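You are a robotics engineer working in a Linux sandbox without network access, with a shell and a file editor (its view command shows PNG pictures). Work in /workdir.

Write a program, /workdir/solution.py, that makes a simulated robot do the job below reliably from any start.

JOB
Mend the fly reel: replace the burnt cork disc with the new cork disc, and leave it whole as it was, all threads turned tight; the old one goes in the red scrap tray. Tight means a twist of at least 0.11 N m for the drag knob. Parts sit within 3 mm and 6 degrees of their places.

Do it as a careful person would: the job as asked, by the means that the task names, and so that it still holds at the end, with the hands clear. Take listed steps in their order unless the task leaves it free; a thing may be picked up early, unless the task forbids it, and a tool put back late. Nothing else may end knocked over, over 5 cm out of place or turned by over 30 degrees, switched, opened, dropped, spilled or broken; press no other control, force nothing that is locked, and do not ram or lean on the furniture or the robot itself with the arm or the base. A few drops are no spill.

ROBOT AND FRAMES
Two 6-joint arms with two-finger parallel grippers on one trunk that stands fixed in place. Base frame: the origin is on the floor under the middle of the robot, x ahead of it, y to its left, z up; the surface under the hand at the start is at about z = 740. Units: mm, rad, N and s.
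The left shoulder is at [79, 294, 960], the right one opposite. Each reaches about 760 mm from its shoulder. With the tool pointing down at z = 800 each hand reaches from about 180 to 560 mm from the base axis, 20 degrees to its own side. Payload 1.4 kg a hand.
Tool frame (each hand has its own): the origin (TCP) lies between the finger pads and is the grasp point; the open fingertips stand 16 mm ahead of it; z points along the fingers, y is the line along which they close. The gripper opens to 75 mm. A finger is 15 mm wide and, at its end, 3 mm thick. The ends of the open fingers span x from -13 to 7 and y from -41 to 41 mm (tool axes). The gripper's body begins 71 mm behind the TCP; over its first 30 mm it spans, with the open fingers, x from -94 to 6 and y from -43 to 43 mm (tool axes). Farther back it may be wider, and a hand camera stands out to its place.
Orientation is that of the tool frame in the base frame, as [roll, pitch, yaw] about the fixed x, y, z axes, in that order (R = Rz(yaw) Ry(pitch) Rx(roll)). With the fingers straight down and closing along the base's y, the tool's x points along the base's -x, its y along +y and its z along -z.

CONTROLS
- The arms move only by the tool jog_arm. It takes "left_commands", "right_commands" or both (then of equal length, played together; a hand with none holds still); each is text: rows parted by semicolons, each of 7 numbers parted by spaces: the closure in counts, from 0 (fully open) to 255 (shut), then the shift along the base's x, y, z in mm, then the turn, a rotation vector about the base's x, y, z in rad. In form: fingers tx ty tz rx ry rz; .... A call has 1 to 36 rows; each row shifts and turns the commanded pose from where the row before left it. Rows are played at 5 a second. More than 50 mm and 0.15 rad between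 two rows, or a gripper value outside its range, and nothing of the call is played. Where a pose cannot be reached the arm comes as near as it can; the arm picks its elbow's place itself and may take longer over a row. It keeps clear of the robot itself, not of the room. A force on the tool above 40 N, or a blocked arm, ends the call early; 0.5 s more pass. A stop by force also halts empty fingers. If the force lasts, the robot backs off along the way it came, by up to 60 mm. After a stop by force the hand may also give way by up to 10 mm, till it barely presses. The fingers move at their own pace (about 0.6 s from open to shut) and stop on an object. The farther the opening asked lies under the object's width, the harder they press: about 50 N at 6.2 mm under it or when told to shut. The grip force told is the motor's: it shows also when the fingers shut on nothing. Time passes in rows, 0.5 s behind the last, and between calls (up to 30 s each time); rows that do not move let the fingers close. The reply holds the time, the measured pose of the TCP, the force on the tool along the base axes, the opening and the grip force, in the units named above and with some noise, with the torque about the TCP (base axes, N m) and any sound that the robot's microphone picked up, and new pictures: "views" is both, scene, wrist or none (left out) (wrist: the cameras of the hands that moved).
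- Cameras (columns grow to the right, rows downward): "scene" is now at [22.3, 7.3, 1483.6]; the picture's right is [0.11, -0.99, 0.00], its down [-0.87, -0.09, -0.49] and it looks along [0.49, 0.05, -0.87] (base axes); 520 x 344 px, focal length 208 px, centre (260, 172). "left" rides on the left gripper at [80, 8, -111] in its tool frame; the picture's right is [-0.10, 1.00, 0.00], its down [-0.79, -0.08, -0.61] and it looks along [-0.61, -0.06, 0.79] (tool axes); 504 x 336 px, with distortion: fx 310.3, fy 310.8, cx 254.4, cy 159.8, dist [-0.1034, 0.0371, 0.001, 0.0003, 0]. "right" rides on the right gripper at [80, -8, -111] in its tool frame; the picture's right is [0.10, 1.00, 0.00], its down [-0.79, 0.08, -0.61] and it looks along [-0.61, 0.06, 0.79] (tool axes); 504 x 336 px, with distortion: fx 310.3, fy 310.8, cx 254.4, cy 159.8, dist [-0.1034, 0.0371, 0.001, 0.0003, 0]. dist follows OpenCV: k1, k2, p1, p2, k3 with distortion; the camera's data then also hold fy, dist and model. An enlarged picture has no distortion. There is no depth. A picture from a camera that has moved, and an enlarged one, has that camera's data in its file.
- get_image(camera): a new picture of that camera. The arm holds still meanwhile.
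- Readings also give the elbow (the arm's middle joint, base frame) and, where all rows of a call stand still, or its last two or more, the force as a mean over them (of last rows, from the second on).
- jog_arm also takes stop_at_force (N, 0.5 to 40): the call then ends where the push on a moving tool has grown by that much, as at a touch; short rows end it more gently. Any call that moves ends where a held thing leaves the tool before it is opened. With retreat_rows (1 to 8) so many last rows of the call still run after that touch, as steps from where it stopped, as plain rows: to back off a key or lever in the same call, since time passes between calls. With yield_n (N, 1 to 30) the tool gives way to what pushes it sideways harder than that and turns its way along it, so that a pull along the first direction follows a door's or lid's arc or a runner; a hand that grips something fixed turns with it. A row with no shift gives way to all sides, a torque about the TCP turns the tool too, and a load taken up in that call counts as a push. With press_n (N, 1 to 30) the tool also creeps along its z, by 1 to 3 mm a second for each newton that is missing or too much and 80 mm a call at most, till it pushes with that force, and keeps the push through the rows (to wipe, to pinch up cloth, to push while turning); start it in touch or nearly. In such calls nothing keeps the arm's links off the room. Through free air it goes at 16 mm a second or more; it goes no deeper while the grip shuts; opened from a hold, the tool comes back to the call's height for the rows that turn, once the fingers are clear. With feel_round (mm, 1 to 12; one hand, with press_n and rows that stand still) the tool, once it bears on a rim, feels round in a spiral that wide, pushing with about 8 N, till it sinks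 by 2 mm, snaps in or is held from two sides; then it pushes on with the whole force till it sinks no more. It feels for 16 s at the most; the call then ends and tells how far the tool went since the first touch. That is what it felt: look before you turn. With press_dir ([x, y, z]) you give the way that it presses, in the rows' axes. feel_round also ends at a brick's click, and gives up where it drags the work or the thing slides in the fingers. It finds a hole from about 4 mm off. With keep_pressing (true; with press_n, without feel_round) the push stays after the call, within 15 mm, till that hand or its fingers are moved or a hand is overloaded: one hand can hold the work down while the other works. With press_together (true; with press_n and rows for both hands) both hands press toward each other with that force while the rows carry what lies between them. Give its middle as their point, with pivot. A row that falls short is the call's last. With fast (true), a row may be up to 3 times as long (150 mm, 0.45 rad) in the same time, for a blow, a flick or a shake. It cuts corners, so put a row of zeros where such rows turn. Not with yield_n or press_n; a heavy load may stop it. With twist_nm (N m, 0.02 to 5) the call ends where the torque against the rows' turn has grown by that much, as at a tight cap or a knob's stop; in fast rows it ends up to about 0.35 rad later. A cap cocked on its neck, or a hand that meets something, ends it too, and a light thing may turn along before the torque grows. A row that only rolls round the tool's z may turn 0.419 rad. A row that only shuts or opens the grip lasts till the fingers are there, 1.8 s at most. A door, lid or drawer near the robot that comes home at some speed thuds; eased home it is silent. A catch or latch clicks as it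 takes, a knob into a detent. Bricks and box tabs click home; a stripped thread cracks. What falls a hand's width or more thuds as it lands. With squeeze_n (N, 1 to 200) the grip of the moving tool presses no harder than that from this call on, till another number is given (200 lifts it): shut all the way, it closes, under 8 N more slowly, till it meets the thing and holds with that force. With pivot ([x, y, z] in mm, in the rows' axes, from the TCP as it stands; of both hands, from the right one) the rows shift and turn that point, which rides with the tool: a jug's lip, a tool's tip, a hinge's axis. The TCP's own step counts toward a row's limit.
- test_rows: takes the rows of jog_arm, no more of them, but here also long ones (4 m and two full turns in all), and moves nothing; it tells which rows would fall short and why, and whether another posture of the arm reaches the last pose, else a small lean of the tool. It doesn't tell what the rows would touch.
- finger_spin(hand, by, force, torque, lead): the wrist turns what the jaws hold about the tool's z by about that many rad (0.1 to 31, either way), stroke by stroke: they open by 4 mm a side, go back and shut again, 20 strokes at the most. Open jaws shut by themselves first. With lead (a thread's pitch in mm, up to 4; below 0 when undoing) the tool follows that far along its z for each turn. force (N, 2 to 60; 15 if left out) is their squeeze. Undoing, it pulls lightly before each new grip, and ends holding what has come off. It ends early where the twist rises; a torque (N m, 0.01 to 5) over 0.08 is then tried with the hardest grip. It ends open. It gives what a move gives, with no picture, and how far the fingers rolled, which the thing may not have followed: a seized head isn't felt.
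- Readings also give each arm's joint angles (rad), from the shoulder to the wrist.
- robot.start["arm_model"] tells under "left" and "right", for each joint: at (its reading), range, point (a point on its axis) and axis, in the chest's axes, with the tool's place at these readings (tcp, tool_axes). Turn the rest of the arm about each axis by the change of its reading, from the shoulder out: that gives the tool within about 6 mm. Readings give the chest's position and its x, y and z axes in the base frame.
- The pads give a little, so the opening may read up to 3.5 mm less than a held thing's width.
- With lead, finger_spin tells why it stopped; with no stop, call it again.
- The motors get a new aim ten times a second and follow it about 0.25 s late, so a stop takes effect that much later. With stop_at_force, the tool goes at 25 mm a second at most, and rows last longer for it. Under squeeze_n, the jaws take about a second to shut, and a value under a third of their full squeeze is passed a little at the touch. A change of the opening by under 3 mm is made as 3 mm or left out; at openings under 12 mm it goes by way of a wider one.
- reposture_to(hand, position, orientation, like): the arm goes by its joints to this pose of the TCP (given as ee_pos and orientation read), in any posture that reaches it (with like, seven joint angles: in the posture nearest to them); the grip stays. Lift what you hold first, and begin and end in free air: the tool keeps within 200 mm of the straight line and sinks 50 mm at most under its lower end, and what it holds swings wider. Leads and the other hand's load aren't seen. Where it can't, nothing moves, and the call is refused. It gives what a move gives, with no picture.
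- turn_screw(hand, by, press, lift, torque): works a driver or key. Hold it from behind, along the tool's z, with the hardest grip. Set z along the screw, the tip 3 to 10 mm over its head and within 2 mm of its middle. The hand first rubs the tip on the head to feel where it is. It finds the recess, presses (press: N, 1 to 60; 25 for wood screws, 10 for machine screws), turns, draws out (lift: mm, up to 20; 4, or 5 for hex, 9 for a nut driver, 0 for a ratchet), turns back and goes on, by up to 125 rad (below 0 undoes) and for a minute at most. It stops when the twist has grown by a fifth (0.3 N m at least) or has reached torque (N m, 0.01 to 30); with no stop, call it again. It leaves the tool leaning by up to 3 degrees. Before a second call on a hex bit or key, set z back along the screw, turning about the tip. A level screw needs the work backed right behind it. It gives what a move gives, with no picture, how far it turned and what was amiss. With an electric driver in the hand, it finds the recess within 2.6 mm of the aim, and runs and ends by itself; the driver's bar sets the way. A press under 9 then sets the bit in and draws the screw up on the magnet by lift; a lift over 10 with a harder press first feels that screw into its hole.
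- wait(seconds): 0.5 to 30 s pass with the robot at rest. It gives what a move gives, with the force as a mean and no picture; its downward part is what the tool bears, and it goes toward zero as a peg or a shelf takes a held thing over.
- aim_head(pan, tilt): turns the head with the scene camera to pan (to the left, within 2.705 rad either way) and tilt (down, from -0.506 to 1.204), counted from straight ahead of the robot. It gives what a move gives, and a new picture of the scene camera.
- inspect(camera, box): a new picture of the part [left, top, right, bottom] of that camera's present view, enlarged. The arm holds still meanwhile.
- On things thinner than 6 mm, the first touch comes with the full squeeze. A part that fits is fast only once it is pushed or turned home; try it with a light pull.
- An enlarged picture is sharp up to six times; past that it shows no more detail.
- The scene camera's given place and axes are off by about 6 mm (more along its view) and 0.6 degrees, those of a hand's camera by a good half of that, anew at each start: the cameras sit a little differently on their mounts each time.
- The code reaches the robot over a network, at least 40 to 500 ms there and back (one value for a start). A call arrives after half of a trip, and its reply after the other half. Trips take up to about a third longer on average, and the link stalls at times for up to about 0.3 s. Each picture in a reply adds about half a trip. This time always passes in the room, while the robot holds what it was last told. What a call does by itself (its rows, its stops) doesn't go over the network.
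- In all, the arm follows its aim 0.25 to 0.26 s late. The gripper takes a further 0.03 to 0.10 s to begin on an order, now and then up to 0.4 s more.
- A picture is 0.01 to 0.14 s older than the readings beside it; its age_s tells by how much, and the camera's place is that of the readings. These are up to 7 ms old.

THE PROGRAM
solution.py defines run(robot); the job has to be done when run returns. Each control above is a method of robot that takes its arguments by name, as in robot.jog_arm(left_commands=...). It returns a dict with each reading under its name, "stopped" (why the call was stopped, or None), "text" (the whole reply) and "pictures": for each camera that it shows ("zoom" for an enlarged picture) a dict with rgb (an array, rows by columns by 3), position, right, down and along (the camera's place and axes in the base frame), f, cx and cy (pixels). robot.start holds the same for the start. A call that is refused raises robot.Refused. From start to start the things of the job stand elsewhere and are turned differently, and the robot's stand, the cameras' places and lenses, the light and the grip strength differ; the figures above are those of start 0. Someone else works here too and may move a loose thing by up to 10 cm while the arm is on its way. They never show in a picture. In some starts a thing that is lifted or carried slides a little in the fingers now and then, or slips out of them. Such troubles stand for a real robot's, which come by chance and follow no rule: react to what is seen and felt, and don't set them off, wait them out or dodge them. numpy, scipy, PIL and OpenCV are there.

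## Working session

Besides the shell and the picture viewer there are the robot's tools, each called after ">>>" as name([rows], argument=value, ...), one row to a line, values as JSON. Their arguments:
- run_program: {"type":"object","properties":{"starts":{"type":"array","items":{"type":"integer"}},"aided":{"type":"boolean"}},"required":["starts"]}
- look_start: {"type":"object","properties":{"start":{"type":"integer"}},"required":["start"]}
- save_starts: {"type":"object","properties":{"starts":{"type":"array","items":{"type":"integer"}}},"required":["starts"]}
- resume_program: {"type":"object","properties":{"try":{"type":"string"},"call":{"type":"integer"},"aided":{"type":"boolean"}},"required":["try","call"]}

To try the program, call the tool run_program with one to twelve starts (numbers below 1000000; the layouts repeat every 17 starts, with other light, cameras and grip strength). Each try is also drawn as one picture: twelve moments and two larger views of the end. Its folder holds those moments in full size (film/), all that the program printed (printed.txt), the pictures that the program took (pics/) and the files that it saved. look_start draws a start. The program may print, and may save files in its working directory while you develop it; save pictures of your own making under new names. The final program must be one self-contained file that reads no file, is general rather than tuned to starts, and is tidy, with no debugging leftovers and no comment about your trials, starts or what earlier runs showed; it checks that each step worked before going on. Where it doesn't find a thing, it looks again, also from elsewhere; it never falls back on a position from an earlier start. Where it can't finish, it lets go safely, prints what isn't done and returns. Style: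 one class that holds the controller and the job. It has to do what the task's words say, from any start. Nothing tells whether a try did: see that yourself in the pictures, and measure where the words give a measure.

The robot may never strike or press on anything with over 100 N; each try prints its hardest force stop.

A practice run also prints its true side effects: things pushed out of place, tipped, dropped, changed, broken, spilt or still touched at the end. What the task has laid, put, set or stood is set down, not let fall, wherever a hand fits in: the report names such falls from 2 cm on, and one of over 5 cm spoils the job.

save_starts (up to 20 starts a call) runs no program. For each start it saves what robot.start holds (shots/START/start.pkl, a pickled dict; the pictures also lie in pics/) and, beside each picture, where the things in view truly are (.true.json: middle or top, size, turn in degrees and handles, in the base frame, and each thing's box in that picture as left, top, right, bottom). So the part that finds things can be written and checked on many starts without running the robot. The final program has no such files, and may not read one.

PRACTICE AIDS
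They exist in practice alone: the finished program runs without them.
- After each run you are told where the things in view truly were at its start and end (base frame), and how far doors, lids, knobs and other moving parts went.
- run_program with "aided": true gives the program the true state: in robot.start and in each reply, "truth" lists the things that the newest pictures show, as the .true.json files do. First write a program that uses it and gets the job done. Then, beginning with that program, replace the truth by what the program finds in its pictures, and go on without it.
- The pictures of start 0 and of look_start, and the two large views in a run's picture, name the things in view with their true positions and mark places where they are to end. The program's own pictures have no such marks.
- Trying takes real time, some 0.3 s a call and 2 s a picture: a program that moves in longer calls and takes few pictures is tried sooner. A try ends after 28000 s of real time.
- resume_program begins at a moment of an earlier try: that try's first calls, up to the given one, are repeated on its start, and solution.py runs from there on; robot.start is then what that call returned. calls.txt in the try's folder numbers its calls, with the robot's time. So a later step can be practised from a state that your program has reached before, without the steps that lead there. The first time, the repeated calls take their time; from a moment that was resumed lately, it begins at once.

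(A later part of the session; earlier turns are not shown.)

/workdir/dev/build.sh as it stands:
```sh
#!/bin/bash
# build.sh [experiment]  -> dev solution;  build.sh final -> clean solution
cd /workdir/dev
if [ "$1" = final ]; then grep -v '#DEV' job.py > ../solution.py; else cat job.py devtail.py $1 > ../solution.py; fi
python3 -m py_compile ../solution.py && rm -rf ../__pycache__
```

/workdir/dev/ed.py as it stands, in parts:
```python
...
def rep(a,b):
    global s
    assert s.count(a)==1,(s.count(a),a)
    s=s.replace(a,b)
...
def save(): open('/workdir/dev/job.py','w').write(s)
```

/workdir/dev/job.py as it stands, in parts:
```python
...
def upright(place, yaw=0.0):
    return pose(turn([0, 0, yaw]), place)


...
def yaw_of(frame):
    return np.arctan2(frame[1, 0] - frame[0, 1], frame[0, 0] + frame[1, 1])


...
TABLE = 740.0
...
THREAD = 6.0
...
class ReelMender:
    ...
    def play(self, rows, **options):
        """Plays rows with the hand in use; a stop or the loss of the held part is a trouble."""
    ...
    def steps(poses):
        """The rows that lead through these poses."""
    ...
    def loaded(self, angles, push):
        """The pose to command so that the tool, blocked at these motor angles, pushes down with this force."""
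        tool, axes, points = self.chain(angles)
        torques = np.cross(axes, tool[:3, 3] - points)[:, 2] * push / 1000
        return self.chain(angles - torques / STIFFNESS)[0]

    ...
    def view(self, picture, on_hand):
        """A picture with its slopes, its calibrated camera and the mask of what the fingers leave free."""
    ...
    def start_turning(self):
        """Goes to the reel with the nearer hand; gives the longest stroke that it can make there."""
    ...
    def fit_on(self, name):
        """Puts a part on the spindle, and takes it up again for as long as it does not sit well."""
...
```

```bash
cd /workdir && sed -n 760,1080p dev/job.py
```

```text
            if quality > best:
                best, self.places[name] = quality, upright(np.r_[found[:2, 3], TABLE + level], yaw_of(found))
        return best > SURE

    def locate(self, name, level=0.0):
        """Finds a thing anywhere on the table: with the head's camera from several angles, else with the hands'."""
        self.park()
        for angles in HEAD_POSES:
            view = self.survey(*angles)
            if angles == HEAD_POSES[0]:
                self.map_room(view)
            if self.spot(name, view, level):
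                return
        worker = self.hand
        found = any(self.sweep(name, hand) for hand in ([worker] if self.held else self.hands))
        self.use(worker)
        if not found:
            raise RuntimeError(f'the {name} is not to be seen')

    def sweep(self, name, hand):
        """Looks for a thing all over a hand's side of the table."""
        self.use(hand)
        for x, y in ((260, 340), (380, 340), (380, 170), (260, 170), (260, 0), (380, 0)):
            place = np.array([x, y * np.sign(self.shoulder(hand)[1]), TABLE])
            self.travel(self.over(place, 170))
            if self.look(name, 120, upright(place + turn(UP * self.bearing(place)) @ [60, 0, 0]), levels=LEVELS):
                return True
        return False

    def free_place(self, name, hands):
        """A free place for a part, near the reel and within reach of these hands."""
        room = self.room
        for other, frame in self.places.items():
            if other != name and other not in self.stack:
                room = np.minimum(room, norm(GRID[..., :2] - frame[:2, 3], axis=2) - RADIUS[other] - 4)
        need = max(45, RADIUS[name] + 12)
        cost = norm(GRID - self.places['reel'][:3, 3], axis=2) + 2 * np.maximum(DECK_FRONT + 160 - GRID[..., 0], 0)
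        cost += 1.5 * np.maximum(need + 20 - room, 0) + 20 * np.maximum(need - room, 0)
        for hand in hands:
            away = self.away(hand, GRID)
            cost += 0.3 * away + 1.5 * np.maximum(away - 455, 0) + 20 * np.maximum(abs(away - 365) - 135, 0)
        self.p('   free place', name, GRID.reshape(-1, 3)[cost.argmin()], room.ravel()[cost.argmin()])  #DEV
        return GRID.reshape(-1, 3)[cost.argmin()]

    # ---- calibration

    def find_mount(self):
        """Takes the camera's place on the hand from its picture of the fingers."""
        view = self.enlarge(self.tool()[:3, 3], 52)
        view['free'][:] = 1
        shape = dict(lines=[(FINGER + [0, self.gap() / 2, 0]) * [1, side, 1] for side in (-1, 1)])
        guess = self.search(view, shape, view['tool'], 14, range(-10, 11, 2))[0]
        seen, quality = self.refine([view], shape, guess, (4, 4, 4, 0.003, 0.003, 0.003))
        if quality < SURE:
            raise RuntimeError(f'the {self.hand} camera does not show its fingers')
        self.mount[self.hand] = inv(seen) @ view['camera']
        self.p('mount', quality, (self.mount[self.hand] - self.given_mount[self.hand])[:3, 3])  #DEV

    def learn(self, sightings):
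        """Fits the joints' offsets and the arm's shift so that all sightings show one reel, level on the table."""
        hand = self.hand
        for _ in range(3):
            rows, misses = [], []
            first = self.true_chain(sightings[0][0])[0] @ sightings[0][1]
            weight = 1 / np.array([0.7, 0.7, 0.6, 0.003, 0.003, 0.004])
            for angles, seen in sightings:
                tool, axes, points = self.true_chain(angles)
                reel = tool @ seen
                by_joints = np.c_[np.cross(axes, reel[:3, 3] - points), axes].T
                rows.append(np.c_[by_joints, np.eye(6, 3), -np.eye(6)[:, [0, 1, 5]]] * weight[:, None])
                misses.append(weight * np.r_[first[:2, 3] - reel[:2, 3], TABLE - reel[2, 3],
                                             np.cross(reel[:3, 2], UP)[:2], wrap(yaw_of(first) - yaw_of(reel))])
            tool, axes, points = self.true_chain(sightings[0][0])
            rows.append(np.c_[np.cross(axes, tool[:3, 3] - points).T, np.eye(3, 6)] / 7)
            misses.append((self.chain(sightings[0][0])[0] - tool)[:3, 3] / 7)
            spread = np.array([0.008, 0.007, 0.01, 0.045, 0.04, 0.045, 20, 20, 5, 100, 100, 100])
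            rows.append(np.diag(1 / spread))
            misses.append(np.r_[[0, -0.003, 0.014, 0, 0, 0] - self.offsets[hand], -self.shift[hand], 0, 0, 0] / spread)
            step = np.linalg.lstsq(np.vstack(rows), np.concatenate(misses), rcond=None)[0]
            self.offsets[hand], self.shift[hand] = self.offsets[hand] + step[:6], self.shift[hand] + step[6:9]
        return self.true_chain(sightings[-1][0])[0] @ sightings[-1][1]

    def over(self, place, height, roll=0.0, lean=0.0):
        """A tool pose that points at a place from above, or as near to it as the arm reaches."""
        out, lean = self.bearing(place), max(lean, self.lean_for(place))
        for back in range(0, 400, 10):
            for level in (height, max(height, DECK_TOP + 10 - TABLE)):
                behind = back + (level - 40) * np.tan(lean) * np.cos(roll)
                spot = np.r_[place[:2], TABLE + level] - turn(UP * out) @ [behind, 0, 0]
                tool = self.downward(spot, out + roll / (1 + back / 100), lean * np.cos(roll))
                if self.posture(tool, 0.8) is not None:
                    return tool
        raise RuntimeError(f'the {self.hand} hand does not get near {place.round()}')

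    def calibrate(self, hand):
        """Learns an arm's errors from several views of the reel, and ties its frame to that of the head's camera."""
        self.use(hand)
        self.offsets[hand], self.shift[hand] = np.zeros(6), np.zeros(3)
        sightings = []
        try:
            for height, roll, lean in ((130, 0, 0), (100, 1.2, 0), (100, -1.2, 0), (100, 0, 0.35), (95, 0, 0)):
                self.travel(self.over(self.places['reel'][:3, 3], height, roll, lean))
                if not sightings:
                    self.find_mount()
                view = self.watch('reel', 15 if sightings else 35, levels=(-8, -4, 0, 4, 8), tilt=0.05)
                sightings.append((view['angles'], inv(view['tool']) @ view['found']))
                found = self.learn(sightings)
                self.places['reel'] = upright(found[:3, 3], yaw_of(found))
        finally:
            self.locate('reel')
        scatter = max(norm((self.true_chain(angles)[0] @ seen - found)[:3, 3]) for angles, seen in sightings)
        self.p('   cal', round(scatter, 2), found[:3, 3], np.degrees(self.offsets[hand]), self.shift[hand], (self.places['reel'] - found)[:2, 3])  #DEV
        tie = (self.places['reel'] - found)[:3, 3] * [1, 1, 0]
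        if scatter > 9 or norm(tie) > 40:
            raise RuntimeError(f'the {hand} camera\'s views of the reel do not agree')
        self.shift[hand] = self.shift[hand] + tie

    # ---- handling parts

    def fingertips(self, name, heading):
        """Where the tips of the open fingers stand on both sides of a part."""
        aside = PARTS[name]['width'] / 2 + 10
        return carry(self.gripping(name, heading), np.array([(0, -aside, 16), (0, aside, 16)]))

    def crowding(self, name, heading):
        """How much room the open fingers lack at a part; the higher a thing is, the farther ahead they meet it."""
        things, posts = [name], []
        if name not in self.stack:
            things += ['reel', 'tray', *self.others(name)]
            posts += self.snags
        for thing in things:
            posts += [(*carry(self.lying(thing), np.array(top)), radius) for *top, radius in POSTS[thing]]
        posts = np.array(posts)
        ahead, aside, over = ((posts[:, :3] - self.fingertips(name, heading)[:, None]) @ turn(UP * heading)).T
        lack = 10 + posts[:, 3:] - np.hypot(ahead - np.clip(ahead, 0, over), aside)
        return lack[over > 0].max(initial=0)

    def stance(self, place, wish=None, part=None):
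        """The heading nearest to the wished one with which the arm works at a place, and has room to take a part."""
        out = self.bearing(place)
        best = 0.0 if wish is None else np.clip(wrap(wish - out), -1.7, 1.7)
        costs = {roll: abs(roll - best) + (0.4 * self.crowding(part, out + roll) if part else 0)
                 for roll in (best, *np.linspace(-1.7, 1.7, 35))}
        for roll in sorted(costs, key=costs.get):
            if self.reaches(place, roll, self.lean, (15, HIGHEST), 0.5):
                return out + roll
        raise RuntimeError(f'the {self.hand} hand does not reach {place.round()}')

    def beside(self, place, height, back=0.0, aside=0.0):
        """A tool pose from which the camera sees a place past the fingers and their load."""
        return self.over(place + turn(UP * self.bearing(place)) @ [-back, aside, 0], height)

    def sighted(self, name):
        """Goes to where a thing was last seen, follows it till it is well in view, and tells if it is there."""
        for _ in range(3):
            place = self.places[name][:3, 3]
            side = np.sign(wrap(self.bearing(self.tool()[:3, 3]) - self.bearing(place)))
            self.travel(self.beside(place, self.cruise(), *((20, 85 * side) if self.held == 'spool' else ())))
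            if not self.look(name, 25, levels=(-4, 0, 4)):
                return False
            if norm(self.places[name][:2, 3] - place[:2]) < 20:
                return True
        return False

    def look_round(self, name):
        """Looks for a thing where it was last seen, then from several places round about."""
        known = self.places[name]
        if self.sighted(name):
            return True
        for back, aside in ((60, 70), (60, -70), (140, 0), (-20, 0)):
            self.travel(self.beside(known[:3, 3], 150, back, aside))
            if self.look(name, 120, levels=LEVELS + TABLE - known[2, 3]) and self.sighted(name):
                return True
            self.places[name] = known
        return False

    def find(self, name):
        """Makes sure of a thing's place, wherever it has been moved to or has fallen."""
        known = self.places[name]
        if self.look_round(name) or name == self.missing and name != 'knob' and self.lay_flat(name):
            return
        self.locate(name, known[2, 3] - TABLE)
        if not self.look_round(name):
            self.places[name] = known
            raise RuntimeError(f'the {name} is not to be seen')

    def lying(self, name):
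        """The last known pose of a part, on the reel or off it."""
        if name not in self.stack:
            return self.places[name]
        return shifted(self.places['reel'], UP * self.seat(name))

    def gripping(self, name, heading):
        """The tool pose that has the ends of the fingers on both sides of a part."""
        place = self.lying(name)[:3, 3] + UP * (PARTS[name]['grip'] - 12 + 5 * self.lean)
        return self.downward(place, heading, self.lean) @ upright((0, 0, -12))

    def close_in(self, name, heading, clears=(20, 0)):
        """Brings the open fingers round a part, with a look after each step."""
        seen = None
        for clear in clears:
            for _ in range(4):
                self.settle(shifted(self.gripping(name, heading), UP * clear), 0.9 + clear / 20)
                view = self.watch('reel') if name in self.stack else self.watch(name, guess=seen)
                seen = view['found']
                miss = (self.gripping(name, heading) - view['tool'])[:3, 3] + UP * clear
                if norm(miss[:2]) < 1.4 + clear / 15 and abs(miss[2]) < 1.8 + clear / 5:
                    break
            if norm(miss) > 7:
                raise RuntimeError(f'the fingers do not get round the {name}')
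        return view

    def grip(self, name, squeeze):
        self.fingers(0, squeeze_n=squeeze)
        self.show('gripped')  #DEV
        if not self.spans(name):
            raise RuntimeError(f'the fingers have missed the {name}')

    def check_hold(self):
        """Measures how the held part sits in the fingers, and tells if it is seen to sit well."""
        view = self.enlarge(carry(self.tool() @ self.hold, UP * PARTS[self.held]['grip'] / 2), RADIUS[self.held] + 12)
        guess, slides = view['tool'] @ self.hold, (-9, -6, -3, 0, 2)
        found, quality = self.fit(view, self.held, guess, 6, slides, tilt=0.004)
        if quality < SURE + 0.15:
            tilted, merit = self.fit(view, self.held, guess, 6, slides, tilt=0.15)
            if merit > quality + 0.2:
                found, quality = tilted, merit
        self.seen('held ' + self.held, view, found, quality)  #DEV
        if quality > LIKELY:
            self.hold = inv(view['tool']) @ found
        return quality > LIKELY

    def pick(self, name, hand, goal):
        """Lifts a part off the table or the spindle, in a grip with which the hand also reaches the goal."""
        self.use(hand)
        self.p('PICK', name, self.hand)  #DEV
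        self.fingers(PARTS[name]['width'] + 13)
        self.find('reel' if name in self.stack else name)
        frame = self.lying(name)
        self.lean = self.lean_for(frame[:3, 3], goal)
        wish = self.bearing(frame[:3, 3])
        if name == 'spool':
            handle = yaw_of(frame)
            wish += 0 if self.frame_yaw is None else wrap(handle - self.frame_yaw) / 2
            askew = wrap(2 * (wish - handle)) / 2
            wish += np.clip(askew, -0.6, 0.6) - askew
        heading = self.stance(frame[:3, 3], wish, name)
        self.p('   heading', np.degrees([wish, heading]), round(self.crowding(name, heading), 1))  #DEV
        try:
            self.close_in(name, heading)
            self.grip(name, PARTS[name]['squeeze'])
        except RuntimeError:
            self.snags += [(x, y, z + 5, 1) for x, y, z in self.fingertips(name, heading)]
            raise
        self.snags.clear()
        tool = self.tool()
        self.held, self.hold = name, inv(tool) @ self.lying(name)
        self.hold[1, 3] = 0
        if name in self.stack:
            self.stack.pop()
            self.rise = 0.0
            if name == 'knob':
                self.try_knob(tool)
        for level in np.linspace(self.tool()[2, 3], TABLE + self.cruise(), 4)[1:]:
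            self.move(shifted(tool, UP * (level - tool[2, 3])), 7)
        self.tr(name, 'frame')  #DEV
        if not self.check_hold():
            raise RuntimeError(f'the {name} does not sit straight in the fingers')

    def try_knob(self, tool):
        """Lifts the gripped knob a little; sets it back if the reel comes along."""
        level = self.places['reel'][2, 3]
        self.lift(tool[2, 3] - TABLE + 11, 4)
        view = self.look('reel', levels=(0, 4, 8, 12), tilt=0.02)
        if view is None or view['found'][2, 3] > level + 3.5:
            self.move(tool, 3)
            self.let_go()
            self.places['reel'][2, 3] = level
            self.stack.append('knob')
            self.rise = THREAD - 1
            raise RuntimeError('the knob is still on its thread')

    def holding(self, place, heading):
        """The tool pose that has the held part level at a place."""
        tool = inv(self.hold)
        return upright(place, heading - self.heading(tool)) @ tool

    def let_go(self):
        """Presses the held part home, opens the fingers and draws them up."""
        angles, name = self.read_angles(), self.held
        self.play(self.steps([self.loaded(angles, push) for push in (0, 0.7, 1.4, 2, 2.5, 2.5)]))
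        self.show('pressed')  #DEV
        frame = self.tool() @ self.hold
        self.play(self.steps([self.loaded(angles, push) for push in (2.5, 1.5, 1)]))
        self.held, self.places[name] = None, upright(frame[:3, 3], yaw_of(frame))
        self.fingers(PARTS[name]['width'] + 8)
        self.move(shifted(self.tool(), UP * 25), 8)

    def lay(self, place):
        """Sets the held part down at a place."""
        name = self.held
        self.p('LAY', name, place)  #DEV
        heading = self.stance(place, self.heading(self.tool()))
        self.travel(self.holding(np.r_[place[:2], TABLE + SPINDLE + 12], heading))
        straight = self.check_hold()
        if self.lower(place, heading, (45, 25, 10), 6):
            self.move(self.holding(place, heading), 4)
        elif straight:
            self.room[norm(GRID - place, axis=2) < 60] = 0
            raise RuntimeError(f'something is in the way of the {name}')
        self.let_go()
        if not self.look(name, 8):
            self.missing = name
            raise RuntimeError(f'the {name} does not lie where it was set down')
        self.tr(name)  #DEV

    def lay_flat(self, name):
        """Takes up a fallen part that leans on something and sets it down flat; tells if there was such a part."""
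        part, place, views = PARTS[name], self.places[name][:3, 3], []
        for back, aside in ((40, 0), (60, 70), (60, -70)):
            self.travel(self.beside(place, 165, back, aside))
```

```bash
cd /workdir && sed -n 1080,1372p dev/job.py
```

```text
            self.travel(self.beside(place, 165, back, aside))
            views.append(self.enlarge(place, 110))
        frame, quality = self.fit_leaning(views, name, place)
        tilt, uphill = np.arccos(frame[2, 2]), np.arctan2(-frame[1, 2], -frame[0, 2])
        self.p('   LEANING', name, round(quality, 2), carry(frame, UP * (part['grip'] - 12)), np.degrees([tilt, uphill])); self.tr(name, 'frame')  #DEV
        if quality < SURE - 0.05 or tilt > 1:
            return False
        if abs(wrap(uphill - self.bearing(place))) > np.pi / 2:
            tilt, uphill = -tilt, uphill + np.pi
        for lean in np.linspace(np.clip(tilt, -0.35, 0.55), 0, 4):
            tool = self.downward(carry(frame, UP * (part['grip'] - 12)), uphill, lean) @ upright((0, 0, -12))
            if all(self.posture(shifted(tool, UP * clear), 0.5) is not None for clear in (0, 90)):
                break
        self.fingers(part['width'] + 13)
        for clear in (50, 20):
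            self.settle(shifted(tool, UP * clear), 1.5)
        self.move(tool, 5)
        self.grip(name, part['squeeze'])
        self.held, self.hold, self.missing, self.lean = name, inv(tool) @ frame, None, lean - tilt
        self.lift(self.cruise() + RADIUS[name] * abs(np.sin(tilt)), 7)
        self.lay(self.free_place(name, [self.hand]))
        return True

    def lower(self, place, heading, heights, slack):
        """Lowers the held part over a place, step by step, and tells if it has got to the last of the heights."""
        for height in heights:
            for _ in range(2):
                self.move(self.holding(place + UP * height, heading), slack)
                self.p(f'   down {height:.0f}', (self.tool() @ self.hold)[:3, 3] - place, self.now[self.hand + '_ft_force'])  #DEV
                if (self.tool() @ self.hold)[2, 3] - place[2] < height + slack:
                    break
            else:
                self.relax()
                return False
        return True

    def check_rim(self):
        """Takes the reel's place from the little of its frame that shows past the held spool."""
        reel, spread = self.places['reel'], (1, 1, 0.3, 1e-4, 1e-4, 0.02)
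        view = self.past_held(self.enlarge(reel[:3, 3], 70))
        found, quality = self.refine([view], self.shape('reel'), reel, spread, (10, 8, 6, 4, 3, 2), 0.04)
        self.seen('reel', view, found, quality)  #DEV
        if quality > LIKELY:
            self.places['reel'] = upright(found[:3, 3], yaw_of(found))
        elif quality:
            raise RuntimeError('the reel is no longer where it was')

    def put_on(self):
        """Slides the held part down the spindle, turned as it was on the frame; feels round where it catches."""
        name = self.held
        self.p('PUT ON', name)  #DEV
        self.find('reel')
        reel = self.places['reel']
        reel[2, 3] = TABLE
        heading = self.stance(reel[:3, 3], self.heading(reel @ inv(self.hold)) if name in ('plate', 'spool') else None)
        self.settle(self.holding(reel[:3, 3] + UP * (SPINDLE + 12), heading), 2)
        if name == 'spool':
            self.check_rim()
        else:
            self.watch('reel')
        if not self.check_hold():
            raise RuntimeError(f'the {name} does not sit straight in the fingers')
        rise = THREAD if name == 'knob' else 0.0
        seat = PARTS[name]['seat'] + rise
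        for x, y in ((0, 0), (0, -1.8), (0, 1.8), (1.8, 0), (-1.8, 0)):
            place = carry(self.places['reel'], np.array([x, y, 0]))
            top = (self.tool() @ self.hold)[2, 3] - place[2]
            heights = [height for height in (66, 62, 57, 49, 40, 32, 24, 16) if seat + 2 < height < top]
            if self.lower(place, heading, heights, 2.6) and self.lower(place, heading, [seat], 2.6 if rise else 5):
                self.let_go()
                self.stack.append(name)
                self.rise = rise
                return
            self.p('   BLOCKED')  #DEV
            self.lift(self.tool()[2, 3] - TABLE + 7, 4)
            self.check_hold()
        raise RuntimeError(f'the {name} does not slide down the spindle')

    def rise_of(self, name, view, rises=(0, 3, 6, 9)):
        """How far a part on the spindle stands over its seat, or None if it isn't there."""
        part, reel = PARTS[name], view['found']
        play = 0.03 if name == 'knob' else 0.15
        guesses = [reel @ upright(UP * (part['seat'] + rise)) for rise in rises]
        fits = [self.refine([view], part['shape'], guess, (play, play, 3, 1e-4, 1e-4, 1e-4)) for guess in guesses]
        found, quality = max(fits, key=lambda fit: fit[1])
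        self.p('   rise of', name, round((inv(reel) @ found)[2, 3] - part['seat'], 2), round(quality, 2))  #DEV
        return (inv(reel) @ found)[2, 3] - part['seat'] if quality > LIKELY else None

    def sits_well(self, name):
        """Tells from a picture if the part last put on is down on its seat and the right way round."""
        view = self.look('reel')
        if view is None:
            self.find('reel')
            view = self.watch('reel')
        rise = self.rise_of(name, view, range(0, int(SPINDLE - PARTS[name]['seat']), 3))
        self.tr(name, 'frame')  #DEV
        if rise is None:
            self.missing, self.rise = self.stack.pop(), 0.0
            self.places[name] = upright(np.r_[view['found'][:2, 3], TABLE], yaw_of(self.places[name]))
            raise RuntimeError(f'the {name} is not on the spindle')
        if rise > (THREAD if name == 'knob' else 0) + 2.8:
            self.rise = rise
            return False
        return name != 'spool' or abs(wrap(yaw_of(view['found']) - self.frame_yaw)) < 0.06

    # ---- the knob

    def reach_knob(self, roll, clears=(0,)):
        """Brings the open fingers round the knob and measures how far it is undone."""
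        self.fingers(38)
        rise = self.rise_of('knob', self.close_in('knob', self.bearing(self.places['reel'][:3, 3]) + roll, clears))
        self.tr('knob', 'frame', 'spool')  #DEV
        if rise is None:
            raise RuntimeError('the knob is not to be seen on the spindle')
        if abs(rise - self.rise) > 2:
            self.rise = float(np.clip(rise - np.sign(rise - self.rise), 0, THREAD))

    def stroke(self, angle, push=14.0, pace=0.13):
        """Turns the knob by one stroke of the wrist; the push holds the reel on the table and near its home."""
        self.grip('knob', 200)
        rise = np.clip(self.rise + angle / (2 * np.pi), 0, THREAD)
        homeward = np.clip(0.4 * (self.home - self.places['reel'])[:2, 3], -2.5, 2.5)
        torque = self.twist(angle, push, np.r_[homeward, rise - self.rise], pace)
        self.rise = rise
        self.fingers(38)
        return torque

    def start_turning(self):
        """Goes to the reel with the nearer hand; gives the longest stroke that it can make there."""
        self.use(self.nearest('reel'))
        self.fingers(38)
        self.find('reel')
        self.home = self.places['reel']
        self.lean = self.lean_for(self.home[:3, 3])
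        for stroke in np.linspace(STROKE, STROKE / 4, 7):
            swing = ((-stroke / 2, self.lean), (0, self.lean * np.cos(stroke / 2)), (stroke / 2, self.lean))
            if all(self.reaches(self.home[:3, 3], roll, lean, [70], 0.65) for roll, lean in swing):
                break
        return stroke

    def unscrew(self):
        """Turns the knob back till it is off its thread, and most of a turn more."""
        stroke, spare = self.start_turning(), 5.0
        for count in range(60):
            self.reach_knob(-stroke / 2, (0,) if count else (20, 0))
            spare -= stroke * (self.rise == THREAD)
            if spare < 0:
                return
            self.stroke(stroke)
        raise RuntimeError('the knob does not come undone')

    def tighten(self):
        """Runs the knob down, then turns it in short strokes until the reel, pressed on the table, turns along."""
        stroke, push, torques = self.start_turning(), 20.0, [0.0]
        self.reach_knob(stroke / 2, (20, 0))
        for _ in range(90):
            before, left = yaw_of(self.places['reel']), min(stroke, 2 * np.pi * self.rise)
            if left > 0.3:
                self.stroke(-left)
                self.reach_knob(min(stroke / 2, np.pi * self.rise + 0.15))
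                continue
            torques.append(self.stroke(-0.3, push, 0.05))
            self.reach_knob(0.15)
            along = wrap(10 * (before - yaw_of(self.places['reel']))) / 10 > 0.08
            self.p('   TIGHT', round(np.degrees(wrap(before - yaw_of(self.places['reel']))), 1), torques[-1], round(self.rise, 2))  #DEV
            if self.rise < 0.1 and (min(torques[-2:]) > 2.2 * TIGHT or along and max(torques[-2:]) > 1.5 * TIGHT):
                return
            push = min(push + 5 * along, 28)
        raise RuntimeError('the knob does not get tight')

    # ---- the job

    def farthest(self, hand, *names):
        """How far a hand has to reach for all of these things."""
        return max(self.away(hand, self.lying(name)[:3, 3]) for name in names)

    def nearest(self, *names):
        """The hand that has the least far to reach for all of these things."""
        return min(self.hands, key=lambda hand: self.farthest(hand, *names))

    def fetch(self, name, goal):
        """Takes a part into a hand that reaches the goal, if need be by way of a place that both hands reach."""
        hand = self.nearest(name, goal)
        if self.farthest(hand, name, goal) > REACH and self.nearest(name) != self.nearest(goal):
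            place = self.free_place(name, self.hands)
            self.pick(name, self.nearest(name), place)
            self.lay(place)
            hand = self.nearest(goal)
        self.pick(name, hand, self.places[goal][:3, 3])

    def find_things(self):
        for hand in self.hands:
            self.use(hand)
        for name, level in (('reel', 0), ('new cork', 16), ('tray', 0)):
            if name not in self.places:
                self.locate(name, level)

    def take_off(self, name):
        if name in self.stack:
            if name == 'knob':
                self.unscrew()
            hand = self.nearest('reel')
            place = self.free_place(name, [hand])
            self.pick(name, hand, place)
            self.lay(place)

    def in_tray(self, name):
        return bool(np.all(abs(carry(inv(self.places['tray']), self.lying(name)[:3, 3])) < [40, 30, 12]))

    def throw_out(self, name):
        if not self.in_tray(name):
            self.fetch(name, 'tray')
            self.find('tray')
            self.lay(self.places['tray'][:3, 3] + UP * TRAY_FLOOR)
        if not self.in_tray(name):
            raise RuntimeError(f'the {name} is not in the tray')

    def fit_on(self, name):
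        """Puts a part on the spindle, and takes it up again for as long as it does not sit well."""
        for _ in range(4):
            if name in self.stack and self.sits_well(name):
                return
            self.fetch(name, 'reel')
            self.put_on()
        raise RuntimeError(f'the {name} does not sit well on the spindle')

    def back_on_spindle(self, name):
        """Tells if a part that has slipped out of the fingers has come to lie on the spindle."""
        self.stack.append(name)
        self.rise = THREAD if name == 'knob' else 0.0
        if not self.sighted('reel') or self.rise_of(name, self.watch('reel')) is None:
            self.stack.pop()
            self.rise = 0.0
        return name in self.stack

    def recover(self):
        """Gets the hand clear and empty after a trouble, and looks for a part that is missing."""
        if not self.held:
            self.fingers(min(max(self.gap(), PARTS[self.missing]['width'] if self.missing else 0) + 12, 75))
        self.lift(self.cruise())
        if self.missing: self.p('  lost', self.missing, self.places[self.missing][:3, 3], self.places['reel'][:3, 3]); self.call('get_image', camera=self.hand); self.tr(self.missing)  #DEV
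        if self.held:
            self.lay(self.free_place(self.held, [self.hand]))
        elif self.missing:
            near = norm((self.places[self.missing] - self.places['reel'])[:2, 3]) < 20
            if not (near and self.back_on_spindle(self.missing)):
                self.find(self.missing)
            self.missing = None

    def attempt(self, step, *arguments):
        """Does a step, and takes it up again after a trouble."""
        for count in range(TRIES):
            try:
                if count:
                    self.recover()
                return step(*arguments)
            except TROUBLES as trouble:
                self.p('TROUBLE', repr(trouble))  #DEV
                if count == TRIES - 1:
                    raise
                print(f'Trying again because {trouble}.')

    def withdraw(self):
        """Leaves the hand empty, open and clear of everything."""
        self.missing = None
        if self.held:
            self.recover()
        self.fingers(min(self.gap() + 12, 75))
        self.park()

    def mend(self):
        """Does the steps of the job in their order; ends with the hands clear, also if one cannot be done."""
        steps = [('find the reel, the new cork and the tray', self.find_things)]
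        steps += [(f'measure the {hand} arm', self.calibrate, hand) for hand in self.hands]
        steps += [(f'take off the {name}', self.take_off, name) for name in ('knob', 'spool', 'plate')]
        steps += [('lay the burnt cork in the tray', self.throw_out, 'burnt cork')]
        steps += [(f'put on the {name}', self.fit_on, name) for name in ('new cork', 'plate', 'spool', 'knob')]
        steps += [('tighten the knob', self.tighten)]
        try:
            while steps:
                self.attempt(*steps[0][1:])
                steps.pop(0)
            self.p('DONE')  #DEV
        except TROUBLES as trouble:
            print(f'Stopped because {trouble}. Not done: ' + '; '.join(step[0] for step in steps) + '.')
        try:
            self.attempt(self.withdraw)
        except TROUBLES as trouble:
            print(f'The hand is not clear because {trouble}.')


def run(robot):
    ReelMender(robot).mend()
```

```bash
cd /workdir && cat /tmp/l.py; cat dev/e18.py; cat dev/sum.sh; ls tries 2>/dev/null | tail -8; ls | head -30
```

```text
from replay import *
c=open_run(sys.argv[1].replace('_','_start'))
for e in c.log[int(sys.argv[2]):int(sys.argv[3])]:
    o=e[3]; st=e[4]; h=st['hand']
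    if e[1]=='jog_arm':
        c.hand=h; c.offsets=st['offsets']; c.shift=st['shift']; c.now=o
        T=c.tool(); print(e[0],np.round(T[:3,3],1),round(np.degrees(c.heading(T))),o[h+'_ft_force'],o[h+'_torque'],o[h+'_finger_gap'])
class Far(Dev):
    """works at the reel with the farther hand where it is within REACH"""
    def nearest(s,*names):
        far=max(s.hands,key=lambda h:s.farthest(h,'reel'))
        return far if 'reel' in names and s.farthest(far,*names)<=REACH else Dev.nearest(s,*names)
    def start_turning(s):
        k=Dev.start_turning(s); s.p('STROKE',s.hand,round(s.farthest(s.hand,'reel')),round(s.lean,2),round(k,2)); return k
def run(robot):
    d=Far(robot)
    try: experiment(d)
    except Exception as e: traceback.print_exc(file=d.out); print(repr(e)[:90])
    finally: d.save(); d.out.flush()
#!/bin/bash
# sum.sh NNN [pattern]
P=${2:-"TROUBLE|lost|DONE|Error"}
for d in /workdir/runs/$1_start*; do echo "== ${d##*start}: $(grep -E "$P" $d/out.txt | sed 's/stopped in row [0-9]* //; s/; the commanded pose is now the measured one//; s/  */ /g' | cut -c1-110 | awk '{printf "%s | ", $0}')"; done
dev
mont.py
pics
runs
shots
solution.py
start0
```

```bash
cd /workdir && python3 /tmp/l.py 033_116 176 203 | cut -c1-220 | head -40; python3 /tmp/l.py 033_109 176 203 | cut -c1-220 | head -40
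```

```text
Traceback (most recent call last):
  File "/tmp/l.py", line 1, in <module>
    from replay import *
ModuleNotFoundError: No module named 'replay'
Traceback (most recent call last):
  File "/tmp/l.py", line 1, in <module>
    from replay import *
ModuleNotFoundError: No module named 'replay'
```

```bash
cd /workdir/dev && export PYTHONPATH=.:$PYTHONPATH; python3 /tmp/l.py 033_116 176 203 | cut -c1-220 | head -40; echo; python3 /tmp/l.py 033_109 176 203 | cut -c1-220 | head -40
```

```text
176 [349.5 -91.9 813.4] 32 [-4.9, 6.0, -2.8] [-0.14, 0.04, -0.05] 26.7
177 [351.7 -92.4 815.2] 32 [-1.3, 1.5, -0.6] [-0.04, 0.04, -0.01] 37.8
178 [351.8 -92.4 815.2] 32 [-0.5, 1.4, -1.2] [-0.03, 0.06, -0.04] 37.8
179 [354.  -88.7 813. ] -138 [2.8, -3.0, 0.8] [0.02, 0.02, -0.01] 37.8
180 [354.2 -88.6 813.1] -138 [1.6, -1.1, 0.0] [0.0, 0.06, -0.02] 37.8
181 [352.9 -90.2 814.1] -139 [1.6, -1.6, -0.4] [0.0, -0.02, 0.02] 37.8
183 [352.4 -90.  814.2] -139 [-0.6, 1.3, 0.0] [-0.07, -0.03, 0.02] 26.2
184 [350.  -90.6 810.3] 31 [1.1, -1.3, 11.0] [-0.06, 0.15, -0.02] 26.2
185 [351.6 -91.6 814.3] 32 [2.1, -2.5, -0.2] [-0.02, 0.07, 0.04] 26.2
186 [352.5 -92.9 813.6] 31 [-1.0, 0.6, -0.9] [0.01, -0.04, 0.0] 38.1
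187 [352.5 -92.9 813.6] 31 [-0.2, 0.5, 0.1] [0.01, -0.02, -0.01] 38.1
188 [352.2 -89.6 815.5] -138 [-1.5, 2.4, 0.4] [-0.02, 0.02, 0.02] 38.1
189 [352.1 -89.6 815.5] -138 [0.3, -0.3, 0.2] [0.01, -0.03, 0.07] 38.1
190 [352.5 -91.2 815.8] -138 [2.0, -1.1, 0.2] [-0.01, 0.0, 0.04] 38.1
191 [352.9 -90.2 814.4] -139 [0.6, -2.2, -0.4] [0.0, 0.03, 0.02] 38.1
193 [353.2 -89.8 814.4] -139 [-0.8, -0.5, -0.2] [0.02, 0.02, 0.03] 26.7
194 [351.5 -89.7 810.7] 31 [0.8, -1.7, 12.2] [-0.06, 0.02, -0.06] 26.7
195 [352.5 -92.5 817.6] 31 [-4.5, 6.2, -1.2] [0.05, 0.02, 0.02] 26.7
196 [353.2 -92.7 816.4] 31 [-0.1, 0.1, -0.6] [0.01, -0.03, -0.02] 37.5
197 [353.2 -92.7 816.4] 31 [1.4, 0.2, 0.0] [0.04, -0.06, 0.0] 37.5
198 [354.2 -90.2 813.8] -138 [1.8, -2.3, 0.2] [0.05, -0.01, 0.01] 37.5
199 [354.2 -90.2 813.7] -138 [1.7, -2.1, 1.2] [0.01, -0.05, 0.01] 37.5
201 [353.7 -89.8 813.8] -138 [2.0, -1.6, 0.5] [0.01, 0.04, -0.01] 49.7
202 [353.7 -88.6 832.3] -138 [0.3, 0.8, -1.1] [-0.01, -0.01, 0.0] 49.7

176 [418.1 -60.  812.1] -94 [2.2, -2.1, -0.7] [0.01, 0.07, -0.01] 26.2
177 [416.3 -61.2 809.5] 3 [-1.3, 2.3, 11.0] [-0.26, -0.11, -0.04] 26.2
178 [417.6 -61.2 812.1] 3 [-8.6, 8.1, 0.5] [-0.1, -0.04, 0.0] 26.2
179 [417.8 -61.8 812.7] 3 [2.0, -1.2, 0.0] [0.0, 0.06, -0.02] 38.1
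180 [417.8 -61.8 812.7] 3 [1.8, -2.1, 0.0] [0.02, 0.07, 0.0] 38.1
181 [419.8 -59.2 813.5] -94 [0.3, 0.0, 0.1] [0.0, -0.05, 0.02] 38.1
182 [418.4 -58.1 812.8] -94 [0.0, -0.5, -0.4] [0.02, -0.01, -0.02] 38.1
184 [418.6 -58.1 812.9] -94 [1.7, -1.7, -0.5] [0.04, 0.06, -0.03] 26.7
185 [415.  -61.1 809.7] 3 [-1.5, 1.8, 12.2] [-0.22, -0.05, -0.03] 26.5
186 [415.8 -61.9 813.2] 3 [7.1, -7.2, -0.6] [-0.03, 0.16, 0.04] 26.7
187 [417.  -62.5 815.3] 3 [-0.6, 1.2, -0.9] [-0.06, 0.02, -0.04] 37.5
188 [417.  -62.5 815.3] 3 [-1.8, 1.9, -0.3] [-0.03, 0.05, -0.02] 37.5
189 [419.5 -57.3 811. ] -94 [1.8, -1.8, 0.0] [0.01, 0.01, 0.03] 37.5
190 [419.6 -59.1 815.6] -94 [-0.9, 0.8, -0.1] [0.02, -0.02, 0.02] 37.5
191 [418.7 -59.  815.5] -94 [-1.6, 2.1, 0.0] [-0.02, 0.01, 0.02] 37.5
192 [418.9 -59.3 815. ] -94 [-2.2, 1.8, -0.2] [0.03, -0.01, -0.02] 37.5
193 [418.7 -59.1 813.4] -94 [0.9, -0.2, 0.5] [0.02, 0.01, 0.0] 37.5
195 [418.6 -59.  813.5] -94 [0.2, 0.0, 0.3] [-0.06, -0.05, 0.02] 26.7
196 [416.3 -60.7 810.8] 3 [0.0, -0.5, 13.3] [-0.06, -0.01, -0.04] 26.7
197 [416.2 -61.6 813.2] 3 [-7.4, 7.2, 0.1] [0.02, 0.03, -0.01] 26.7
198 [416.6 -61.3 811.4] 3 [1.1, -1.4, 0.3] [0.01, 0.05, 0.0] 37.8
199 [416.6 -61.3 811.4] 3 [1.1, -1.5, 0.2] [-0.02, 0.01, -0.04] 37.8
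200 [419.3 -58.7 812.4] -94 [1.2, -2.1, 0.1] [0.02, 0.01, 0.01] 37.8
201 [418.9 -59.  812.9] -94 [-1.0, -0.4, 0.0] [0.03, -0.02, 0.02] 37.8
202 [419.2 -59.9 812.9] -94 [2.6, -1.4, -0.5] [0.0, 0.01, 0.02] 37.8
```

```bash
cd /workdir && for s in 109 116; do echo == $s; grep -nE "TROUBLE|PICK|rise of|lost|STROKE" runs/033_start$s/out.txt | tail -32 | cut -c1-120 | head -34; done; cat dev/ed.py; cat dev/devtail.py | head -70
```

```text
== 109
125:243    rise of knob 4.62 0.6
130:254    rise of knob 4.82 0.77
135:263    rise of knob 5.12 0.64
141:277    rise of knob 5.09 0.84
146:286    rise of knob 5.42 0.84
151:294    rise of knob 5.66 0.7
156:302    rise of knob 5.97 0.74
161:310    rise of knob 5.98 0.86
166:318    rise of knob 5.66 0.68
171:326    rise of knob 8.83 0.24
173:326 TROUBLE RuntimeError('the knob is not to be seen on the spindle')
175:331 STROKE left 508 0.22 1.7
178:338    rise of knob 6.17 0.2
180:338 TROUBLE RuntimeError('the knob is not to be seen on the spindle')
182:343 STROKE left 507 0.22 1.7
185:352    rise of knob 6.49 0.21
187:352 TROUBLE RuntimeError('the knob is not to be seen on the spindle')
189:357 STROKE left 508 0.22 1.7
192:365    rise of knob 8.91 0.28
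194:365 TROUBLE RuntimeError('the knob is not to be seen on the spindle')
196:371 STROKE left 507 0.22 1.7
199:377    rise of knob 9.33 0.24
201:377 TROUBLE RuntimeError('the knob is not to be seen on the spindle')
203:383 STROKE left 507 0.22 1.7
206:390    rise of knob 9.23 0.24
208:390 TROUBLE RuntimeError('the knob is not to be seen on the spindle')
210:395 STROKE left 507 0.22 1.7
213:401    rise of knob 9.19 0.25
215:401 TROUBLE RuntimeError('the knob is not to be seen on the spindle')
217:407 STROKE left 507 0.22 1.7
220:418    rise of knob 9.24 0.21
222:418 TROUBLE RuntimeError('the knob is not to be seen on the spindle')
== 116
59:110    rise of knob 1.71 0.82
64:120    rise of knob 2.24 0.88
69:129    rise of knob 2.86 0.85
75:140    rise of knob 3.39 0.84
80:149    rise of knob 4.13 0.63
86:164    rise of knob 4.51 0.65
91:173    rise of knob 4.87 0.84
96:182    rise of knob 5.36 0.75
101:192    rise of knob 5.82 0.85
106:200    rise of knob 3.03 0.2
108:200 TROUBLE RuntimeError('the knob is not to be seen on the spindle')
110:205 STROKE left 489 0.08 3.4
114:220    rise of knob 7.36 0.21
116:220 TROUBLE RuntimeError('the knob is not to be seen on the spindle')
118:225 STROKE left 489 0.08 3.4
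121:234    rise of knob 0.84 0.25
123:234 TROUBLE RuntimeError('the knob is not to be seen on the spindle')
125:239 STROKE left 489 0.08 3.4
128:245    rise of knob 7.54 0.21
130:245 TROUBLE RuntimeError('the knob is not to be seen on the spindle')
132:251 STROKE left 489 0.08 3.4
135:257    rise of knob 3.21 0.27
137:257 TROUBLE RuntimeError('the knob is not to be seen on the spindle')
139:263 STROKE left 489 0.08 3.4
143:271    rise of knob 3.5 0.27
145:271 TROUBLE RuntimeError('the knob is not to be seen on the spindle')
147:277 STROKE left 489 0.08 3.4
150:285    rise of knob 3.63 0.24
152:285 TROUBLE RuntimeError('the knob is not to be seen on the spindle')
154:291 STROKE left 489 0.08 3.4
157:298    rise of knob 3.62 0.24
159:298 TROUBLE RuntimeError('the knob is not to be seen on the spindle')
s=open('/workdir/dev/job.py').read()
def rep(a,b):
    global s
    assert s.count(a)==1,(s.count(a),a)
    s=s.replace(a,b)
def section(start,end,new):
    global s
    assert s.count(start)==1,(s.count(start),start)
    i=s.index(start); j=s.index(end,i+1); s=s[:i]+new+s[j:]
def save(): open('/workdir/dev/job.py','w').write(s)

import pickle, traceback
np.set_printoptions(precision=2,suppress=True,linewidth=200)
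class Dev(ReelMender):
    def __init__(s,robot):
        s.log=[]; s.truth={}; s.out=open('out.txt','w'); s.fits=[]; super().__init__(robot); s.note(robot.start,'start',{})
    def note(s,o,name,kw):
        for t in (o.get('truth') or []): s.truth[t['name']]=t
        s.log.append((len(s.log),name,kw,{k:(v if k!='pictures' else {c:{a:b for a,b in p.items() if a!='rgb'} for c,p in v.items()}) for k,v in o.items() if k!='text' or name!='inspect'},
          dict(offsets=dict(s.offsets),shift=dict(s.shift),mount=dict(s.mount),hand=s.hand,held=s.held,hold=s.hold,stack=list(s.stack),places=dict(s.places),head=s.head)))
    def call(s,name,**kw):
        o=super().call(name,**kw); s.note(o,name,kw)
        if o['stopped']: s.p('  STOP',name,o['stopped'])
        L=[l for l in o['text'].split('\n') if not l.startswith(('left','right','time','chest','head','stop')) and l.strip()]
        if name=='jog_arm' and L: s.p('   TEXT',L)
        return o
    def p(s,*a): print(len(s.log)-1,*a,file=s.out,flush=True)
    def show(s,tag=''):
        o=s.now; h=s.hand; T=s.tool()
        s.p(tag,'t',o['time_s'],T[:3,3],np.degrees(Rotation.from_matrix(T[:3,:3]@np.diag([-1.,1,-1])).as_euler('xyz')),'F',o[h+'_ft_force'],'T',o[h+'_torque'],'gap',o[h+'_finger_gap'],o[h+'_gripper_force'])
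    def seen(s,name,v,G,q):
        s.fits.append((len(s.log)-1,name,G,q))
        s.p('  see',name,round(q,2),G[:3,3],np.degrees(G[:2,2]),round(np.degrees(yaw_of(G)),1),*(['in tool',(inv(v['tool'])@G)[:3,3]] if 'tool' in v else []))
    def tr(s,*names): s.p('   truth',[(n,s.truth[n]['centre'],s.truth[n]['yaw'],s.truth[n]['tilt']) for n in s.truth if any(k in n for k in names) and 'centre' in s.truth[n]])
    def save(s): pickle.dump((s.log,s.fits),open('log.pkl','wb'))
    def true_pose(s,n):
        t=s.truth[n]; return upright(t['centre'][:2]+[t['foot_top_z'][0]],np.radians(t['yaw']))
def run(robot):
    d=Dev(robot)
    try: experiment(d)
    except Exception as e: traceback.print_exc(file=d.out); print(repr(e)[:90])
    finally: d.save(); d.out.flush()
def experiment(d): d.mend()
_print=print
def print(*a,**k):
    if 'file' in k or not str(a[0]).startswith('Trying'): _print(*a,**k)
```

```bash
cd /workdir/dev && export PYTHONPATH=.:$PYTHONPATH; cp job.py job_v8.py; cat > /tmp/p40.py <<'EOF'
import ed
ed.rep('''        self.play(self.steps([self.loaded(angles, push * share) for share in (1, 0.5, 0)]))
        return torque
''','''        self.play(self.steps([self.loaded(angles, 1 + (push - 1) * share) for share in (1, 0.7, 0.4, 0.2, 0.07, 0)]))
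        return torque
''')
ed.rep('''        """Turns the tool about the vertical and shifts it while it pushes down; gives the torque that it then meets."""
''','''        """Turns and shifts the tool while it pushes down; gives the torque that it then meets, and eases off to 1 N."""
''')
ed.rep('''        if rise is None:
            self.missing, self.rise = self.stack.pop(), 0.0
            self.places[name] = upright(np.r_[view['found'][:2, 3], TABLE], yaw_of(self.places[name]))
            raise RuntimeError(f'the {name} is not on the spindle')
''','''        if rise is None:
            self.lose_top()
            raise RuntimeError(f'the {name} is not on the spindle')
''')
ed.rep('''    def sits_well(self, name):
''','''    def lose_top(self):
        """Notes that the topmost part of the spindle has to be looked for round the reel."""
        name, reel = self.stack.pop(), self.places['reel']
        self.missing, self.rise = name, 0.0
        self.places[name] = upright(np.r_[reel[:2, 3], TABLE], yaw_of(self.places.get(name, reel)))

    def sits_well(self, name):
''')
ed.rep('''        if rise is None:
            raise RuntimeError('the knob is not to be seen on the spindle')
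''','''        if rise is None:
            if self.rise > THREAD - 0.5:
                self.lose_top()
            raise RuntimeError('the knob is not to be seen on the spindle')
''')
ed.rep('''        stroke, push, torques = self.start_turning(), 20.0, [0.0]
''','''        if 'knob' not in self.stack:
            self.fit_on('knob')
        stroke, push, torques = self.start_turning(), 20.0, [0.0]
''')
ed.save()
EOF
python3 /tmp/p40.py && awk 'length>120 && !/#DEV/ {print FILENAME": "FNR": "length}' job.py; ./build.sh e18.py
```

```text
(no output)
```

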